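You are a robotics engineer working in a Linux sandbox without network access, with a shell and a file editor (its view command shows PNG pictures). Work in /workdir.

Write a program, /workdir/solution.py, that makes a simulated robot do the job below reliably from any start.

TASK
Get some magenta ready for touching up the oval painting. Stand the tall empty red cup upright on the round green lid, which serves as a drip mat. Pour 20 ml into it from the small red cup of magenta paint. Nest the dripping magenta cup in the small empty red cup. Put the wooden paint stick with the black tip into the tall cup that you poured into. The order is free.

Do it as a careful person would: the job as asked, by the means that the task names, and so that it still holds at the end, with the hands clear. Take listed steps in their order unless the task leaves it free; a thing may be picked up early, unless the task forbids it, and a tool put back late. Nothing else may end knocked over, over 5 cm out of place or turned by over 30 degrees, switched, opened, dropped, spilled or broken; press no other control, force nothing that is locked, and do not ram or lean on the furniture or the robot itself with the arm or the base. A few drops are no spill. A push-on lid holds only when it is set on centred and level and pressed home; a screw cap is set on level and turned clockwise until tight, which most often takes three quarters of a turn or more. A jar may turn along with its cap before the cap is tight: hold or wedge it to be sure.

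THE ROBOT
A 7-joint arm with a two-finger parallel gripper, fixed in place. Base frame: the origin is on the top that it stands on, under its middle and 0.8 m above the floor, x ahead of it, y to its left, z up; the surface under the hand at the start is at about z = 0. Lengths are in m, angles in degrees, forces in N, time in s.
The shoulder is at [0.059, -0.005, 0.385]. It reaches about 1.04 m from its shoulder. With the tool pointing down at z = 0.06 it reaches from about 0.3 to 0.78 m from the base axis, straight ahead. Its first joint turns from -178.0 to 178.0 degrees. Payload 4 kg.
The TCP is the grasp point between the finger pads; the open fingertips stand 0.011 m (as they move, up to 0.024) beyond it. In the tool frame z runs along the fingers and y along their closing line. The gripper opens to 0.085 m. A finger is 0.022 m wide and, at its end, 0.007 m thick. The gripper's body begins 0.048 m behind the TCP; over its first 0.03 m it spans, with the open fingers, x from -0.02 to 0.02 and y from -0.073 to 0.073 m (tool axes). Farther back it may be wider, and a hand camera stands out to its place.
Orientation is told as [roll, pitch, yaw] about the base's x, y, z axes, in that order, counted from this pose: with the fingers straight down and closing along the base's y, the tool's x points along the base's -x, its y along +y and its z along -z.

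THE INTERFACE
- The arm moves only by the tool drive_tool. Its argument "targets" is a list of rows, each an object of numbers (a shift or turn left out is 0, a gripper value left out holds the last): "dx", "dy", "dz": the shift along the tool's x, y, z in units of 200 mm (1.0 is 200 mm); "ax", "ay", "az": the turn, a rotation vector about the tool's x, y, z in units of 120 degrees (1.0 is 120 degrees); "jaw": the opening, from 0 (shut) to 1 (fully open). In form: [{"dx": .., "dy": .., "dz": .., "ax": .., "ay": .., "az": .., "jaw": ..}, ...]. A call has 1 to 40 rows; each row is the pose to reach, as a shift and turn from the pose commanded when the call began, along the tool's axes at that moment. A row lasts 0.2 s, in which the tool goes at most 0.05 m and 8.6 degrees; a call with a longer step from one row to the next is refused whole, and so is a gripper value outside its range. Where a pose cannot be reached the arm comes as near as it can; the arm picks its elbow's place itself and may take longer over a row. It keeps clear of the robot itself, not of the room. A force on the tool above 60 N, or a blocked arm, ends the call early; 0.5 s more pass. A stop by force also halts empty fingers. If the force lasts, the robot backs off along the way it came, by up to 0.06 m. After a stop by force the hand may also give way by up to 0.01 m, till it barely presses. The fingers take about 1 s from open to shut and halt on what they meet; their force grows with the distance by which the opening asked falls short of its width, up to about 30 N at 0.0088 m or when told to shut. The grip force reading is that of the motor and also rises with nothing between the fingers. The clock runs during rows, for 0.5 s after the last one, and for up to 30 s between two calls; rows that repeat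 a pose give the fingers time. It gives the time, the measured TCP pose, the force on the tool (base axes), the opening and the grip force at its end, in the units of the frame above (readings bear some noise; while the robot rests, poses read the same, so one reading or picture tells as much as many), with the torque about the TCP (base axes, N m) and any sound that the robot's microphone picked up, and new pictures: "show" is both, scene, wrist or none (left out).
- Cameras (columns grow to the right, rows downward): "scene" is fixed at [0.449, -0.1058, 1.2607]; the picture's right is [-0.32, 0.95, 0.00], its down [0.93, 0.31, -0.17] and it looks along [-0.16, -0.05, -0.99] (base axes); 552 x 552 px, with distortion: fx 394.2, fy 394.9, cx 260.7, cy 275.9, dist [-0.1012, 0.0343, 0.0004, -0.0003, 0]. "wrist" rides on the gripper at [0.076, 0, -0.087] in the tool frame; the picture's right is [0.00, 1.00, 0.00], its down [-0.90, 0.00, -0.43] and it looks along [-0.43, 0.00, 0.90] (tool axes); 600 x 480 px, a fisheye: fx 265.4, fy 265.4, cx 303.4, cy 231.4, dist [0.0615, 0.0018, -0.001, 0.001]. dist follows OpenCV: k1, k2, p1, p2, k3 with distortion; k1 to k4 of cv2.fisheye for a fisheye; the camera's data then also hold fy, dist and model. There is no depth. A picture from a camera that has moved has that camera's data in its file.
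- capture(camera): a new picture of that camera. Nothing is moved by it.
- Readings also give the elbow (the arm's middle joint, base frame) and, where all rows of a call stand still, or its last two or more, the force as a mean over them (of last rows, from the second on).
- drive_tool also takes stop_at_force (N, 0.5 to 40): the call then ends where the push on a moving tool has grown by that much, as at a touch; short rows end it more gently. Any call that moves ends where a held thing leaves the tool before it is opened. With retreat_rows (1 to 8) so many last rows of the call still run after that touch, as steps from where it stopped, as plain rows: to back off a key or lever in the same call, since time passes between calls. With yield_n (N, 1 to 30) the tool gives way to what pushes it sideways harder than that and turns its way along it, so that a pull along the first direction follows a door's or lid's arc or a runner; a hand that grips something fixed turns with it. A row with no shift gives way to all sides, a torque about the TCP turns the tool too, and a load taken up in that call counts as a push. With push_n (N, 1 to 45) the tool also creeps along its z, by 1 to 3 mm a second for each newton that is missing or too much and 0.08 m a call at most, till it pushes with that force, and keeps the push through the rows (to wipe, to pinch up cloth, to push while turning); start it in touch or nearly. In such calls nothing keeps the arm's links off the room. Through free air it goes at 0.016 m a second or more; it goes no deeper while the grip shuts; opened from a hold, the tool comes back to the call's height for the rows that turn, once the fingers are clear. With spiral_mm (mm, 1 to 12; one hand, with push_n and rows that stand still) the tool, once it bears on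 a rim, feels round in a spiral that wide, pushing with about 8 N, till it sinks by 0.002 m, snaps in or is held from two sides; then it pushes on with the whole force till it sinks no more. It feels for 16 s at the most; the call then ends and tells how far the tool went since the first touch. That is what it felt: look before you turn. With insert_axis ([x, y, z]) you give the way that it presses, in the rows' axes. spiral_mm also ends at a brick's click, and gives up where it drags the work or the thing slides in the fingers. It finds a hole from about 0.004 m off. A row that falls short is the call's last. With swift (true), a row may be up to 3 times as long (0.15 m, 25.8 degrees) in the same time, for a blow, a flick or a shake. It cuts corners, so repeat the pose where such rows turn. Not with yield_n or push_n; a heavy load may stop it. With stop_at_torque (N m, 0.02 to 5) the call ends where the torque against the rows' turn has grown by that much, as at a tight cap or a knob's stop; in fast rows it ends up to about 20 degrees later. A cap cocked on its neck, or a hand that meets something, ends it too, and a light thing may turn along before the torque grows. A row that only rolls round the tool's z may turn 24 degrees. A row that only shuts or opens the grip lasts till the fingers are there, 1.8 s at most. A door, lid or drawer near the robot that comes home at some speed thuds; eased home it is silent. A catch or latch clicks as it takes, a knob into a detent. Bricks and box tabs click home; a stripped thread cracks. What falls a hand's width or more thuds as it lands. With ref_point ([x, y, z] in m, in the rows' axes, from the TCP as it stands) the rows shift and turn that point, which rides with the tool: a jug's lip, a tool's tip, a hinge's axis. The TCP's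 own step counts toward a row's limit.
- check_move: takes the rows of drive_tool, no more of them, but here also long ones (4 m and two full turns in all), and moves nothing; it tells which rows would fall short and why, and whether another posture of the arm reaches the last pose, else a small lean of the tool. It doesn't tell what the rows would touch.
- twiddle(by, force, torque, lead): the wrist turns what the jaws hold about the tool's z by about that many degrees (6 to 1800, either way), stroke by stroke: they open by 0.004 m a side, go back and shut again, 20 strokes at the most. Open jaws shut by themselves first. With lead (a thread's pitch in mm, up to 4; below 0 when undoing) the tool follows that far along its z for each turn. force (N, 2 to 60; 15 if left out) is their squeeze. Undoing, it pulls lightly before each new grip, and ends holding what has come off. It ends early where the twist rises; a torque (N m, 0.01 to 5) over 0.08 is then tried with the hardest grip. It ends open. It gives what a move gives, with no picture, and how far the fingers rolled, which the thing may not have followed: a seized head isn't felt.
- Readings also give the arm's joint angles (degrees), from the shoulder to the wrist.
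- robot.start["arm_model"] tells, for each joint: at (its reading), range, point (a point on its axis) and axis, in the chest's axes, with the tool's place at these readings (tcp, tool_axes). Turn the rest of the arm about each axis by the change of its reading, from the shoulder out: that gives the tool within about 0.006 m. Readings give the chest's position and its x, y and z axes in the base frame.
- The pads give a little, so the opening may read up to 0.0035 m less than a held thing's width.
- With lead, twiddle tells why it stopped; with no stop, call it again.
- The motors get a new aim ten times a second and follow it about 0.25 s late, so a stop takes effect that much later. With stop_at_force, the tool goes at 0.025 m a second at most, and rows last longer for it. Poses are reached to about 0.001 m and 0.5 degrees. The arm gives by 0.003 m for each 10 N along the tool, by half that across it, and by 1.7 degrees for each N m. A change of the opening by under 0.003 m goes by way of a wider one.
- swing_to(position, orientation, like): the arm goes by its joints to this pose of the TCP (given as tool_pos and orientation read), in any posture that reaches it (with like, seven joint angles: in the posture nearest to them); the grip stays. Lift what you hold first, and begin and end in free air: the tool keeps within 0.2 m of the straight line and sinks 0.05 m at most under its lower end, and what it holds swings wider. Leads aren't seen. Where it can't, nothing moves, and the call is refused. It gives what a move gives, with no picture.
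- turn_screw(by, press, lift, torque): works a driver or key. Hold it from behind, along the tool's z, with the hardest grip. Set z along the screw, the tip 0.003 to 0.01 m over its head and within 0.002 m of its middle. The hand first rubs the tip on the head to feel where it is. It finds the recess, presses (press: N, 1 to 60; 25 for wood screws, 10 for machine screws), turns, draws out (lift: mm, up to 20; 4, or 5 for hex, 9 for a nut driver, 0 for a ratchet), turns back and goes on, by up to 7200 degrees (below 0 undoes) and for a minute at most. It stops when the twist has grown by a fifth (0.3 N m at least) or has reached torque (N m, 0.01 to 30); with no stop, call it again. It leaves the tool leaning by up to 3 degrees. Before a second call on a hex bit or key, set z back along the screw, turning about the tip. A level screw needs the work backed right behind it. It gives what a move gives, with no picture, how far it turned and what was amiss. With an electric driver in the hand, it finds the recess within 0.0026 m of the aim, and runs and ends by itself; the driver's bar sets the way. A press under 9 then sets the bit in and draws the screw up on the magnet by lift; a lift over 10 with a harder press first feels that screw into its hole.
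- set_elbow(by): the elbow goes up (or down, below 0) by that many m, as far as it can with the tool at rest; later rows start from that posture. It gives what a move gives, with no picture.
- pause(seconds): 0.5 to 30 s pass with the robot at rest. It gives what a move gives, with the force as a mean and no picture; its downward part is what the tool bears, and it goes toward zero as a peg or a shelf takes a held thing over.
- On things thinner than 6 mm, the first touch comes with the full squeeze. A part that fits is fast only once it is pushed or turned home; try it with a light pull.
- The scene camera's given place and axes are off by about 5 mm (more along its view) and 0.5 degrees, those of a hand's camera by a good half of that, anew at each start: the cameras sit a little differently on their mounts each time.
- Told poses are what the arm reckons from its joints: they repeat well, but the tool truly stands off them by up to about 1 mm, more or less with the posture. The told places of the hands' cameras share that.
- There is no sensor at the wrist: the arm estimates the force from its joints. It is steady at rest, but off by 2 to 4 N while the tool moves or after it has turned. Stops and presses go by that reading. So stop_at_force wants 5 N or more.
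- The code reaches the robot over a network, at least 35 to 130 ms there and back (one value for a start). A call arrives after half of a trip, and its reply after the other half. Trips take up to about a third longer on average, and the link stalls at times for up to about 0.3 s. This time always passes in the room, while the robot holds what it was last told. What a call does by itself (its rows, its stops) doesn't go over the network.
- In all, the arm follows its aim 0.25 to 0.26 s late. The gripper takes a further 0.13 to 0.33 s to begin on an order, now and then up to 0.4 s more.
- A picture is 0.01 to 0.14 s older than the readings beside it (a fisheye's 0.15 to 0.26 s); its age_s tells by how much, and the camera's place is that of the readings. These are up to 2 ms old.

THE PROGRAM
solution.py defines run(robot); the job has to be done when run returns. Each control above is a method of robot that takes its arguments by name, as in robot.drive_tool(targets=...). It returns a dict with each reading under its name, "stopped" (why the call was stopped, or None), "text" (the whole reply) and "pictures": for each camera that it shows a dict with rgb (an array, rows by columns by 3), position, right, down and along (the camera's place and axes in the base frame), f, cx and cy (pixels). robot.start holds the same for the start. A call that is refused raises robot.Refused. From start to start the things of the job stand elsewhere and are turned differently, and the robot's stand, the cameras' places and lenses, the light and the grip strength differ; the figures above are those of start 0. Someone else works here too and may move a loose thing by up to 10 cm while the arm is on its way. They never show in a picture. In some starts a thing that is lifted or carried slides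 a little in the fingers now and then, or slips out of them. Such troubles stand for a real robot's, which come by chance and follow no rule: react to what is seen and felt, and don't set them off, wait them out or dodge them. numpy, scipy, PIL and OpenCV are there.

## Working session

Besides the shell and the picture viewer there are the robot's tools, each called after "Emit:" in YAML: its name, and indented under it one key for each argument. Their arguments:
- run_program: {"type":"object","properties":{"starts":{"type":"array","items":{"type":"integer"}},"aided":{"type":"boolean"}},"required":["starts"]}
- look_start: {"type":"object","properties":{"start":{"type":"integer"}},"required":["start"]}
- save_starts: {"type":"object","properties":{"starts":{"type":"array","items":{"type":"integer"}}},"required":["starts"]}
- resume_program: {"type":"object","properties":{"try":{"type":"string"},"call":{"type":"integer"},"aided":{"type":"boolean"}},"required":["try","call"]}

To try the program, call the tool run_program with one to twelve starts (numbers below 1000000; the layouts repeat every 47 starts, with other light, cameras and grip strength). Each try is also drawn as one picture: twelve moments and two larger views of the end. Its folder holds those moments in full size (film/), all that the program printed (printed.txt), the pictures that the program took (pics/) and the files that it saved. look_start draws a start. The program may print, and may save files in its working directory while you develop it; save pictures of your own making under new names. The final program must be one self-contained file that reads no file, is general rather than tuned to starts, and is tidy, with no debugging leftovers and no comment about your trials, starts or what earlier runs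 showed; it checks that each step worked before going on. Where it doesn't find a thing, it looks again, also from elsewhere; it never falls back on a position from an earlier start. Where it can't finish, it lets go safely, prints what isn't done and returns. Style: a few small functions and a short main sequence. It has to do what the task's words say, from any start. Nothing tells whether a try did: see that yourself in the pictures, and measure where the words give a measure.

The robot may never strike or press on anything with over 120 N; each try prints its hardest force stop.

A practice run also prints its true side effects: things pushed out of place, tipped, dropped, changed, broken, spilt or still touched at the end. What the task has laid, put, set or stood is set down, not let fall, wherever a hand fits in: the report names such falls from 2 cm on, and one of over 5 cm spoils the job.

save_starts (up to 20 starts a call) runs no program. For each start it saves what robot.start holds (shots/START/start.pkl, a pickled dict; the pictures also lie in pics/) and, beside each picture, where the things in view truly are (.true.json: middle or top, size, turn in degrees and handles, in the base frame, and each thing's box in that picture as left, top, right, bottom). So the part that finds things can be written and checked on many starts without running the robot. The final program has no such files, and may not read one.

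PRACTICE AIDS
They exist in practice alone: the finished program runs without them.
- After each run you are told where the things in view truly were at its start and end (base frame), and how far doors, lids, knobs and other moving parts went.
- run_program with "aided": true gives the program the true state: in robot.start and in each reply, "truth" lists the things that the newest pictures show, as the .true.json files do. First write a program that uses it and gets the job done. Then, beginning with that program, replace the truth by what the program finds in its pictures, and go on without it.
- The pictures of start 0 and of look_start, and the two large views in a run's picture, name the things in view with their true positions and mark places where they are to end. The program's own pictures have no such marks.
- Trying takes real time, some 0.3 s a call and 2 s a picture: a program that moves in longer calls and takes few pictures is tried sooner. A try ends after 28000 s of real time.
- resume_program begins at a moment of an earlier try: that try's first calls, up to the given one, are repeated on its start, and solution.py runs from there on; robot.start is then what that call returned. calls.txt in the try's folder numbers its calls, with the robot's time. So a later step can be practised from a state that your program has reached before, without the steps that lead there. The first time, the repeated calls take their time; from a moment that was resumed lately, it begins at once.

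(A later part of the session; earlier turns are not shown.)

```bash
cd /workdir && cat build.sh && wc -l src/*.py && cat src/a_geometry.py src/b_arm.py src/c_view.py
```

```text
#!/bin/sh
# build.sh [extra files]: solution.py = src/*.py + extras
cd /workdir && cat src/*.py "$@" > solution.py && python3 -c "import solution"
  113 src/a_geometry.py
  111 src/b_arm.py
  132 src/c_view.py
  125 src/d_find.py
   82 src/e_map.py
  168 src/f_bench.py
  225 src/g_skills.py
  139 src/h_job.py
 1095 total
"""Stand the tall cup on the lid, pour 20 ml of magenta into it, nest the magenta cup, add the stick.

Poses are 4x4 matrices in the base frame, lengths are in metres and angles in degrees.
"""
from collections import namedtuple
from dataclasses import dataclass

import cv2
import numpy as np
from numpy.linalg import inv, norm
from scipy import ndimage, optimize, spatial
from scipy.spatial.transform import Rotation

SHOULDER = np.array([0.06, 0.0, 0.385])
UPPER_ARM, FOREARM, HAND_LENGTH = 0.4208, 0.3143, 0.31
MAX_GAP = 0.085


class Trouble(Exception):
    """A step did not go as planned; the message says how."""


# ---------------------------------------------------------------- poses

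def shift(x=0.0, y=0.0, z=0.0):
    x, y, z = np.broadcast_arrays(x, y, z)
    pose = np.tile(np.eye(4), x.shape + (1, 1))
    pose[..., :3, 3] = np.stack([x, y, z], -1)
    return pose


def twist(vector):
    """The turn by a rotation vector."""
    vector = np.asarray(vector, float)
    pose = shift(np.zeros(vector.shape[:-1]))
    turns = Rotation.from_rotvec(vector.reshape(-1, 3), degrees=True)
    pose[..., :3, :3] = turns.as_matrix().reshape(vector.shape + (3,))
    return pose


def yaw(angle):
    return twist(np.multiply.outer(angle, [0, 0, 1]))


def pitch(angle):
    """Tips the z axis toward the x axis."""
    return twist(np.multiply.outer(angle, [0, 1, 0]))


def lean(angle):
    """The hand pointing down with its camera toward +x, the fingers leaning that way by angle."""
    return pitch(-np.asarray(angle)) @ np.diag([1.0, -1, -1, 1])


def place(pose):
    return pose[..., :3, 3]


def turn_of(pose):
    vectors = Rotation.from_matrix(pose[..., :3, :3].reshape(-1, 3, 3)).as_rotvec(degrees=True)
    return vectors.reshape(pose.shape[:-2] + (3,))


def apply(pose, points):
    return points @ np.swapaxes(pose[..., :3, :3], -1, -2) + place(pose)[..., None, :]


def bearing(vector):
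    return np.degrees(np.arctan2(vector[..., 1], vector[..., 0]))


def wrap(angle):
    return (angle + 180) % 360 - 180


def heading(pose):
    """Where the camera's side of the hand faces."""
    return bearing(pose[..., :3, 1]) + 90


def ring(radius, z=0.0, count=36):
    angle = np.linspace(0, 2 * np.pi, count, endpoint=False)
    x, y, z = np.broadcast_arrays(np.multiply.outer(radius, np.cos(angle)),
                                  np.multiply.outer(radius, np.sin(angle)), np.asarray(z)[..., None])
    return np.stack([x, y, z], -1)


def blend(a, b, part):
    part = np.asarray(part)[..., None]
    pose = a @ twist(part * turn_of(inv(a) @ b))
    pose[..., :3, 3] = place(a) + part * (place(b) - place(a))
    return pose


def resample(path, parts):
    """The poses at these parts (0 to 1) of a path's length."""
    marks = np.r_[0, np.cumsum(row_counts(path))]
    index = np.interp(parts * marks[-1], marks, np.arange(len(path)))
    leg = np.minimum(index.astype(int), len(path) - 2)
    return blend(path[leg], path[leg + 1], index - leg)


def densify(path, rows=0.4):
    """The path's own poses and enough between them to test it for collisions."""
    path = np.asarray(path)
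    count = int(row_counts(path).sum() / rows) + 2
    return np.concatenate([path, resample(path, np.linspace(0, 1, count))])


def row_counts(path):
    """How many rows each leg of a path takes at full speed."""
    legs = inv(path[:-1]) @ path[1:]
    return np.maximum(norm(place(legs), axis=-1) / 0.048, norm(turn_of(legs), axis=-1) / 8.3) + 1e-6


# ---------------------------------------------------------------- the arm

def arm_posture(pose):
    """Wrist and elbow for this tool pose with the elbow up, and the wrist's bend."""
    wrist = place(pose) - HAND_LENGTH * pose[..., :3, 2]
    span = norm(wrist - SHOULDER, axis=-1, keepdims=True)
    along = (wrist - SHOULDER) / span
    up = [0, 0, 1] - along[..., 2:] * along
    part = (UPPER_ARM ** 2 - FOREARM ** 2 + span ** 2) / (2 * span)
    rise = np.sqrt(np.maximum(UPPER_ARM ** 2 - part ** 2, 0))
    elbow = SHOULDER + part * along + rise * up / norm(up, axis=-1, keepdims=True)
    cosine = np.sum((wrist - elbow) * pose[..., :3, 2], -1) / norm(wrist - elbow, axis=-1)
    return wrist, elbow, np.degrees(np.arccos(np.clip(cosine, -1, 1)))


def swivel(pose):
    """How far the camera is turned from facing away from the shoulder."""
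    return wrap(heading(pose) - bearing(arm_posture(pose)[0] - SHOULDER))


def within_reach(pose):
    """The pose, moved toward or away from the shoulder if the arm would be too folded or stretched."""
    out = yaw(bearing(place(pose) - SHOULDER))
    wrist = np.einsum("...ji,...j->...i", out[..., :3, :3], arm_posture(pose)[0] - SHOULDER)
    across = wrist[..., 1] ** 2 + wrist[..., 2] ** 2
    near, far = (np.sqrt(np.maximum(span ** 2 - across, 0.15 ** 2)) for span in (0.29, 0.715))
    return out @ shift(np.clip(wrist[..., 0], near, far) - wrist[..., 0]) @ inv(out) @ pose


def arc(start, goal, height):
    """A path that rises to a height, swings round the shoulder and sinks to the goal."""
    part = np.linspace(0, 1, 16)
    ends = np.array([start, goal])
    offsets = place(ends) - SHOULDER
    radius = np.interp(part, [0, 1], norm(offsets[:, :2], axis=1))
    angle = np.radians(np.interp(part, [0, 1], bearing(offsets)))
    facing = bearing(offsets) + wrap(heading(ends) - bearing(offsets))
    attitudes = yaw(-facing) @ shift(*-place(ends).T) @ ends
    z = np.maximum(np.interp(part, [0, 1], place(ends)[:, 2]), height)
    over = (shift(SHOULDER[0] + radius * np.cos(angle), SHOULDER[1] + radius * np.sin(angle), z)
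            @ yaw(np.interp(part, [0, 1], facing)) @ blend(*attitudes, part))
    over = within_reach(over)
    climb = np.linspace(0, 1, 6)
    return np.concatenate([blend(start, over[0], climb[:-1]), over, blend(over[-1], goal, climb[1:])])


class Arm:
    """Drives the robot along paths of tool poses."""

    def __init__(self, robot):
        self.robot = robot
        self.note(robot.start)

    def note(self, reply):
        self.reply = reply
        self.gap = reply["finger_gap"]
        self.pose = shift(*reply["tool_pos"])
        turn = Rotation.from_euler("xyz", reply["orientation"], degrees=True)
        self.pose[:3, :3] = turn.as_matrix() @ np.diag([-1, 1, -1])

    def rows(self, path):
        steps = inv(self.pose) @ path
        values = np.c_[place(steps) / 0.2, turn_of(steps) / 120]
        return [dict(zip(("dx", "dy", "dz", "ax", "ay", "az"), row)) for row in values.tolist()]

    def can_follow(self, path):
        path = np.array([self.pose, *path])
        count = int(np.clip(row_counts(path).sum() / 1.5, 2, 40))
        try:
            reply = self.robot.check_move(targets=self.rows(resample(path, np.linspace(0, 1, count + 1)[1:])))
        except self.robot.Refused:
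            return False
        return "fall short" not in reply["text"]

    def follow(self, path, speed=1.0, **options):
        """Moves through the poses, easing in and out; says whether a force limit ended the move."""
        path = np.array([self.pose, *path])
        length = row_counts(path).sum()
        legs = int(np.ceil(length / min(28 * speed, 19)))
        count = int(np.ceil(length / legs / speed / 0.8)) + 1
        pace = np.minimum(np.minimum(np.arange(1, count + 1), np.arange(count, 0, -1)), count / 5)
        parts = np.r_[np.cumsum(pace) / pace.sum(), 1]
        for leg in range(legs):
            poses = resample(path, (leg + parts) / legs)
            self.note(self.robot.drive_tool(targets=self.rows(poses), **options))
            stopped = self.reply["stopped"]
            if stopped and "stop_at_force" in options and "as was asked" in stopped:
                return True
            error = inv(self.pose) @ poses[-1]
            if stopped or norm(place(error)) > 0.006 or norm(turn_of(error)) > 3:
                raise Trouble(stopped or "the arm fell short of its aim")
        return False

    def set_gap(self, gap):
        self.note(self.robot.drive_tool(targets=[{"jaw": min(gap / MAX_GAP, 1.0)}] * 2))

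    def pause(self, seconds):
        self.note(self.robot.pause(seconds=seconds))

    def unwind(self):
        """Brings the empty hand, camera outward, into the posture that leaves the joints most room."""
        here = bearing(place(self.pose) - SHOULDER)
        for angle in np.clip([here, here + 30, here - 30, 0], -80, 80).tolist():
            position = place(shift(*SHOULDER[:2]) @ yaw(angle) @ shift(0.46, 0, 0.37))
            try:
                return self.note(self.robot.swing_to(position=position.tolist(), orientation=[0, 0, wrap(angle + 180)],
                                                     like=[angle, 22, 0, 85, 0, 73, 0]))
            except self.robot.Refused:
                continue


# ---------------------------------------------------------------- pictures

TABLE, WOOD, RED, MAGENTA, GREEN, PALE, BLACK, SEEN = (1 << bit for bit in range(8))
PAPER_RGB = np.array([168, 138, 101], np.float32)
ZOOM = 2


def hand_shape(gap):
    """Spheres (x, y, z, radius) in the tool frame that cover the hand at this opening."""
    tip = np.interp(gap, [0, 0.03, 0.06, MAX_GAP], [0.024, 0.0235, 0.019, 0.011])
    side = gap / 2
    half = [(x, side + 0.004, tip - back, 0.005) for x in (-0.006, 0.006) for back in (0.005, 0.013, 0.021)]
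    half += [(0, side + 0.006, tip - 0.033, 0.012), (0, side + 0.014, tip - 0.052, 0.018),
             (0, side / 2 + 0.034, -0.068, 0.02), (0, side / 2 + 0.012, -0.066, 0.023),
             (0, 0.03, -0.085, 0.028), (0.06, 0.026, -0.151, 0.024)]
    middle = [(0, 0, -0.075, 0.027), (-0.042, 0, -0.1, 0.022), (0.08, 0, -0.1, 0.021), (0.05, 0, -0.115, 0.02)]
    middle += [(0, 0, z, 0.04) for z in (-0.115, -0.15, -0.19, -0.23)] + [(0, 0, -0.275, 0.05), (0, 0, -0.31, 0.055)]
    return np.array(half + [(x, -y, z, radius) for x, y, z, radius in half] + middle)


def balanced(rgb, paper):
    """The picture with its colours scaled so that the table paper is PAPER_RGB, and the paper's own colour."""
    rgb = cv2.GaussianBlur(rgb.astype(np.float32), (0, 0), 0.7)
    hue, saturation, value = cv2.split(cv2.cvtColor(rgb, cv2.COLOR_RGB2HSV))
    brown = (hue > 15) & (hue < 50) & (saturation > 0.25) & (saturation < 0.65) & (value > 70)
    if brown.mean() > 0.03:
        paper = np.median(rgb[brown], axis=0)
    return rgb * (PAPER_RGB / paper), paper


def colour_classes(rgb):
    hue, saturation, value = cv2.split(cv2.cvtColor(rgb, cv2.COLOR_RGB2HSV))

    def tinted(middle, spread, weakest, strongest, darkest):
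        return ((np.abs(wrap(hue - middle)) < spread) & (saturation > weakest)
                & (saturation <= strongest) & (value > darkest))

    table = tinted(34, 13, 0.26, 0.62, 40).astype(np.uint8)
    classes = {TABLE: cv2.erode(table, np.ones((5, 5), np.uint8)),
               WOOD: tinted(34, 14, 0.15, 0.32, 130),
               RED: tinted(6, 13, 0.58, 1, 25),
               MAGENTA: tinted(330, 21, 0.2, 1, 45),
               GREEN: tinted(145, 30, 0.22, 1, 30),
               PALE: (saturation <= 0.2) & (value > 42),
               BLACK: (value < 80) & (saturation < 0.35)}
    return sum(mask.astype(np.uint8) * np.uint8(bit) for bit, mask in classes.items())


class View:
    """A picture of the wrist camera, its pixels sorted into colour classes."""

    def __init__(self, picture, hand, gap, paper, mount):
        self.lens = {key: picture[key] for key in ("f", "fy", "cx", "cy", "dist")}
        self.pose = shift(*picture["position"])
        self.pose[:3, :3] = np.transpose([picture[axis] for axis in ("right", "down", "along")])
        self.pose = self.pose @ mount
        self.rgb, self.paper = balanced(picture["rgb"], paper)
        self.classes = colour_classes(cv2.resize(self.rgb, None, fx=ZOOM, fy=ZOOM))
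        seen = np.zeros_like(self.classes)
        scale = ZOOM * picture["f"]
        cv2.circle(seen, (int(ZOOM * picture["cx"]), int(ZOOM * picture["cy"])), int(1.15 * scale), SEEN, -1)
        spheres = hand_shape(gap)
        spheres = spheres[(spheres[:, 2] > -0.09)]
        centres = apply(hand, spheres[:, :3])
        sizes = 1.15 * scale * np.arcsin(spheres[:, 3] / norm(centres - place(self.pose), axis=1))
        for centre, size in zip(ZOOM * self.pixels(centres), sizes):
            cv2.circle(seen, tuple(centre.astype(int).tolist()), int(size), 0, -1)
        seen[[0, -1]] = seen[:, [0, -1]] = 0
        self.classes = np.where(seen > 0, self.classes | seen, 0).astype(np.uint8)

    def pixels(self, points):
        x, y, z = np.moveaxis((points - place(self.pose)) @ self.pose[:3, :3], -1, 0)
        off_axis = np.hypot(x, y) + 1e-9
        angle = np.arctan2(off_axis, z)
        bent = np.polyval([*self.lens["dist"][3::-1], 1], np.minimum(angle, 1.5) ** 2) * angle / off_axis
        return np.stack([self.lens["f"] * x * bent + self.lens["cx"], self.lens["fy"] * y * bent + self.lens["cy"]], -1)

    def classes_at(self, points):
        index = np.clip((self.pixels(points) + 0.5) * ZOOM, 0, np.array(self.classes.shape[::-1]) - 1).astype(int)
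        return self.classes[index[..., 1], index[..., 0]]

    def colours_at(self, points):
        """The colours at a two-dimensional array of points."""
        return cv2.remap(self.rgb, self.pixels(points).astype(np.float32), None, cv2.INTER_LINEAR)


def table_grid(step, z=0.0):
    """Points all over the part of the room that the arm can reach."""
    x, y = np.meshgrid(np.arange(-0.3, 1.2, step), np.arange(-1.0, 1.0, step), indexing="ij")
    return np.stack([x, y, np.full_like(x, z)], -1)


def paper_marks(views):
    """Pairs of views, each with the places where both of them put the same marks on the table paper."""
    grid = table_grid(0.002)
    maps = []
    for view in views:
        grey = view.colours_at(grid).mean(axis=-1)
        detail = cv2.GaussianBlur(grey, (0, 0), 0.8) - cv2.GaussianBlur(grey, (0, 0), 5)
        paper = cv2.blur((view.classes_at(grid) & TABLE > 0).astype(np.float32), (15, 15)) > 0.85
        maps.append((view, np.clip(128 + 4 * detail, 0, 255).astype(np.uint8), paper))
    for index, (first, image, paper) in enumerate(maps):
        for second, other, other_paper in maps[:index]:
            corners = cv2.goodFeaturesToTrack(image, 40, 0.05, 12, mask=(paper & other_paper).astype(np.uint8))
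            if corners is None:
                continue
            there, found, misfit = cv2.calcOpticalFlowPyrLK(image, other, corners, None, winSize=(15, 15), maxLevel=1)
            good = (found[:, 0] > 0) & (misfit[:, 0] < 12) & (norm(there - corners, axis=-1)[:, 0] < 8)
            yield [(view, grid[0, 0] + 0.002 * spots[good, 0] @ [[0, 1, 0], [1, 0, 0]])
                   for view, spots in ((first, corners), (second, there))]


def mount_error(views):
    """How the camera truly sits against its told pose, found by making the views agree on the table."""
    pairs = [[(view.pose, apply(inv(view.pose), marks)) for view, marks in pair] for pair in paper_marks(views)]

    def correction(values):
        return shift(*0.003 * values[:3]) @ twist(0.3 * values[3:])

    def on_table(camera, sights):
        rays = sights @ camera[:3, :3].T
        return place(camera)[:2] - rays[:, :2] * place(camera)[2] / rays[:, 2:]

    def misfits(values):
        fix = correction(values)
        gaps = [on_table(a @ fix, a_sights) - on_table(b @ fix, b_sights) for (a, a_sights), (b, b_sights) in pairs]
        return np.concatenate([values / 2, *(gap.ravel() / 0.001 for gap in gaps)])

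    rough = optimize.least_squares(misfits, np.zeros(6), loss="soft_l1").x
    return correction(optimize.least_squares(misfits, rough, loss="cauchy").x)
```

```bash
cd /workdir && cat src/d_find.py src/e_map.py
```

```text
# ---------------------------------------------------------------- finding things

Patch = namedtuple("Patch", "points classes wanted enough")

PAINTING_AXES = np.array([0.1935, 0.125])
STICK_TIP, STICK_END = 0.012, -0.138
EDGE_STEPS = (0.001, 0.002, 0.0035)


@dataclass(eq=False)
class Thing:
    """A thing's frame is at its foot; the stick's lies in the black tip, with x pointing out of that end."""
    name: str
    radius: float
    height: float
    body: np.ndarray
    signs: list
    outline: list
    angles: range = range(1)
    hold_gap: float = 0.0
    open_gap: float = 0.0
    hold_depth: float = 0.0


def edge_patches(outline, classes, inside=True):
    """The classes are seen on one side of outline(margin) and not on the other."""
    return [Patch(np.concatenate([outline(side * step) for step in EDGE_STEPS]), classes, (side < 0) == inside, 1)
            for side in (-1, 1)]


def red_cup(name, radius, foot, height, inside, more_signs=(), **grasp):
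    body = ring(np.linspace(foot, radius, 5), np.linspace(0, height, 5), 16).reshape(-1, 3)
    signs = [Patch(ring(0.8 * foot, 0.2 * height, 5), RED, True, 0.1),
             Patch(ring(0.4 * radius, height, 7), inside, True, 0.8), *more_signs]
    outline = edge_patches(lambda margin: ring(radius + margin, height), inside | PALE)
    return Thing(name, radius, height, body, signs, outline, **grasp)


def stick_outline(margin):
    half = 0.009 + margin
    sides = [(x, y, 0.002) for x in np.linspace(STICK_END + 0.012, 0, 14) for y in (-half, half)]
    ends = [(x, y, 0.002) for x in (STICK_END - margin, STICK_TIP + margin) for y in (-0.002, 0, 0.002)]
    return np.array(sides + ends)


def painting_outline(margin, z=0.064, count=60):
    return ring(1.0, z, count) * [*(PAINTING_AXES + margin), 1]


TALL = red_cup("tall cup", 0.036, 0.024, 0.085, PALE, [Patch(ring(0.012, 0.06, 7), BLACK, False, 1)],
               hold_gap=0.0655, open_gap=MAX_GAP, hold_depth=0.012)
SPARE = red_cup("small empty cup", 0.024, 0.016, 0.048, PALE, hold_gap=0.041, open_gap=0.064, hold_depth=0.0)
PAINT = red_cup("magenta cup", 0.024, 0.016, 0.048, MAGENTA, hold_gap=0.041, open_gap=0.064, hold_depth=0.0)
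LID = Thing("green lid", 0.0445, 0.01, ring(np.linspace(0.01, 0.0445, 4), 0.01, 24).reshape(-1, 3),
            signs=[Patch(ring(radius, 0.01, 5), GREEN, True, 0.9) for radius in (0.015, 0.033)],
            outline=edge_patches(lambda margin: ring(0.0445 + 1.5 * margin, 0.01), GREEN))
STICK = Thing("paint stick", 0.009, 0.002, stick_outline(0),
              signs=[Patch(ring(0.003, 0.002, 4), BLACK, True, 0.5),
                     Patch(ring(0.022, 0.002, 8), TABLE | WOOD, True, 0.6),
                     Patch(place(shift(np.linspace(STICK_END + 0.01, -0.04, 7), 0, 0.002)), WOOD, True, 0.9)],
              outline=edge_patches(stick_outline, WOOD | BLACK | PALE), angles=range(0, 360, 5),
              hold_gap=0.015, open_gap=0.032)
PAINTING = Thing("painting", 0.125, 0.066,
                 np.concatenate([painting_outline(0, 0.06, 240)]
                                + [painting_outline(-inset, 0.066, 240) for inset in np.arange(0, 0.125, 0.006)]),
                 signs=[Patch(ring(radius, 0.066, 8), TABLE | WOOD | PALE, False, 0.7) for radius in (0.05, 0.1)],
                 outline=edge_patches(lambda margin: painting_outline(2.5 * margin), TABLE | WOOD, inside=False),
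                 angles=range(0, 180, 10))


def over_painting(points, painting, margin=0.0):
    local = (points[..., :2] - place(painting)[:2]) @ painting[:2, :2]
    return norm(local / (PAINTING_AXES + margin), axis=-1) < 1


def agreement(views, patches, poses, painting=None, floor=0.0):
    """How well (0 to 1) the views, the steep ones most, bear out a thing at each pose."""
    scores = np.ones(len(poses))
    for patch in patches:
        alive = np.flatnonzero(scores > floor)
        points = apply(poses[alive], patch.points)
        seen_share, right_share = np.full(len(alive), 0.01), 0
        for view in views:
            camera = place(view.pose)
            classes = view.classes_at(points)
            seen = classes & SEEN > 0
            if painting is not None:
                part = (camera[2] - PAINTING.height) / (camera[2] - points[..., 2:])
                seen &= (part[..., 0] > 1) | ~over_painting(camera + part * (points - camera), painting, 0.003)
            sight = camera - place(poses)[alive]
            weight = (sight[:, 2] / norm(sight, axis=1)) ** 4
            seen_share += weight * seen.mean(axis=1)
            right_share += weight * (seen & ((classes & patch.classes > 0) == patch.wanted)).mean(axis=1)
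        scores[alive] *= np.minimum(right_share / seen_share / patch.enough, 1)
    return scores


def refine(views, patches, pose, spread, painting=None):
    """The pose near this one that fits best, and its score; spread is the doubt in its shift and turn."""
    random = np.random.default_rng(0)
    middle, scatter = np.zeros(6), np.diag(np.square(spread))
    for _ in range(8):
        trials = random.multivariate_normal(middle, scatter, 15 * np.count_nonzero(spread) ** 2)
        scores = agreement(views, patches, pose @ shift(*trials.T[:3]) @ twist(trials[:, 3:]), painting)
        best = trials[np.argsort(scores)[-len(trials) // 7:]]
        middle, scatter = best.mean(axis=0), 0.15 * scatter + np.cov(best.T)
    pose = pose @ shift(*middle[:3]) @ twist(middle[3:])
    return pose, agreement(views, patches, pose[None], painting)[0]


def search(views, thing, spots, painting=None):
    """The best pose for a thing at about one of the spots, and its score. Its first two signs are round."""
    poses = shift(*spots.T)
    poses = poses[agreement(views, thing.signs[:2], poses, painting, floor=0.4) > 0.4]
    poses = (poses[:, None] @ yaw(list(thing.angles))).reshape(-1, 4, 4)
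    scores = agreement(views, thing.signs + thing.outline, poses, painting, floor=0.15)
    spread = [0.004, 0.004, 0, 0, 0, 3 * (len(thing.angles) > 1)]
    fits = [(None, 0.0)]
    while len(fits) < 4 and len(poses) and scores.max() > 0.4 * fits[-1][1]:
        best = poses[scores.argmax()]
        fits.append(refine(views, thing.signs + thing.outline, best, spread, painting))
        scores[norm(place(poses) - place(best), axis=1) < 0.04] = 0
    return max(fits, key=lambda fit: fit[1])


# ---------------------------------------------------------------- free space

class Clutter:
    """Whatever stands on the table, as the cells that no view has seen the table paper through."""

    CELL = 0.01

    def __init__(self, views):
        self.cells = table_grid(self.CELL)[:, :, None] + np.outer(np.arange(0.005, 0.27, self.CELL), [0, 0, 1])
        self.solid = np.ones(self.cells.shape[:3], bool)
        paper = sum(view.classes_at(self.cells[:, :, 0]) & TABLE for view in views) >= 2
        parts, _ = ndimage.label(ndimage.binary_opening(paper))
        main = parts == np.bincount(parts[parts > 0]).argmax()
        self.table = cv2.fillConvexPoly(np.zeros(main.shape, np.uint8), cv2.convexHull(np.argwhere(main.T)), 1) > 0
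        self.solid &= ndimage.binary_dilation(self.table, iterations=5)[..., None]
        for view in views:
            self.carve(view)

    def carve(self, view):
        self.solid[self.solid] = view.classes_at(self.cells[self.solid]) & TABLE == 0

    def on_table(self, points):
        index = np.round((points[..., :2] - self.cells[0, 0, 0, :2]) / self.CELL).astype(int)
        return ndimage.binary_dilation(self.table, iterations=3)[tuple(np.clip(index, 0, np.array(self.table.shape) - 1).T)]

    def erase(self, is_known):
        self.solid[self.solid] = ~is_known(self.cells[self.solid])

    def surface(self):
        """The outer cells of what rises from the table, with all that may jut out from the tall pieces."""
        rising = np.logical_and.accumulate(self.solid, axis=2) & ndimage.binary_erosion(self.table, iterations=2)[..., None]
        near_tall = ndimage.distance_transform_edt(~rising[..., 12]) <= 6
        kept = ndimage.binary_dilation(rising, iterations=2, mask=self.solid) | (self.solid & near_tall[..., None])
        return self.cells[kept & ~ndimage.binary_erosion(kept)]


def over_stand(points):
    return (np.abs(points[..., :2] - [0.015, 0.044]) < [0.125, 0.194]).all(axis=-1)


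def stand_points():
    """The robot's plate, the camera's pole and the arm's column."""
    plate = np.mgrid[-0.09:0.12:22j, -0.13:0.218:36j, 0.02:0.1:5j].reshape(3, -1).T
    pole = ring(0.03, np.arange(0.1, 1.0, 0.015), 12) + [-0.052, 0.17, 0]
    column = ring(0.05, np.arange(0.1, 0.44, 0.015), 16) + SHOULDER * [1, 1, 0]
    return np.concatenate([plate, pole.reshape(-1, 3), column.reshape(-1, 3)])


class Room:
    """Tells how much room the hand, the forearm and a held thing have along a path."""

    AMPLE = 0.03

    def __init__(self, points):
        self.tree = spatial.cKDTree(points)

    def around(self, points):
        return self.tree.query(points, distance_upper_bound=0.09)[0].clip(max=0.09)

    def gaps(self, path, gap, load=None):
        """The least distance to an obstacle for each part of the hand, or of its load (points in the tool frame)."""
        poses = densify(path)
        if load is not None:
            return self.around(apply(poses, load)).min(axis=0).clip(max=self.AMPLE)
        spheres = hand_shape(gap)
        centres = apply(poses, spheres[:, :3])
        table = np.where(spheres[:, 3] > 0.012, centres[..., 2], 1)
        wrist, elbow, _ = arm_posture(poses)
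        forearm = self.around(np.linspace(wrist, elbow, 6, axis=1)[:, 1:]) - 0.055
        hand = np.minimum(self.around(centres), table) - spheres[:, 3]
        return np.c_[hand, forearm].min(axis=0).clip(max=self.AMPLE)


def strain(path):
    """0 where the joints have ample room all along the path, 1 where one of them comes to its end."""
    poses = densify(path)
    wrist, _, bend = arm_posture(poses)
    span = norm(wrist - SHOULDER, axis=-1)
    return max(np.max([(span - 0.68) / 0.049, (0.31 - span) / 0.055, (bend - 90) / 23,
                       (np.abs(swivel(poses)) - 60) / 105]), 0)
```

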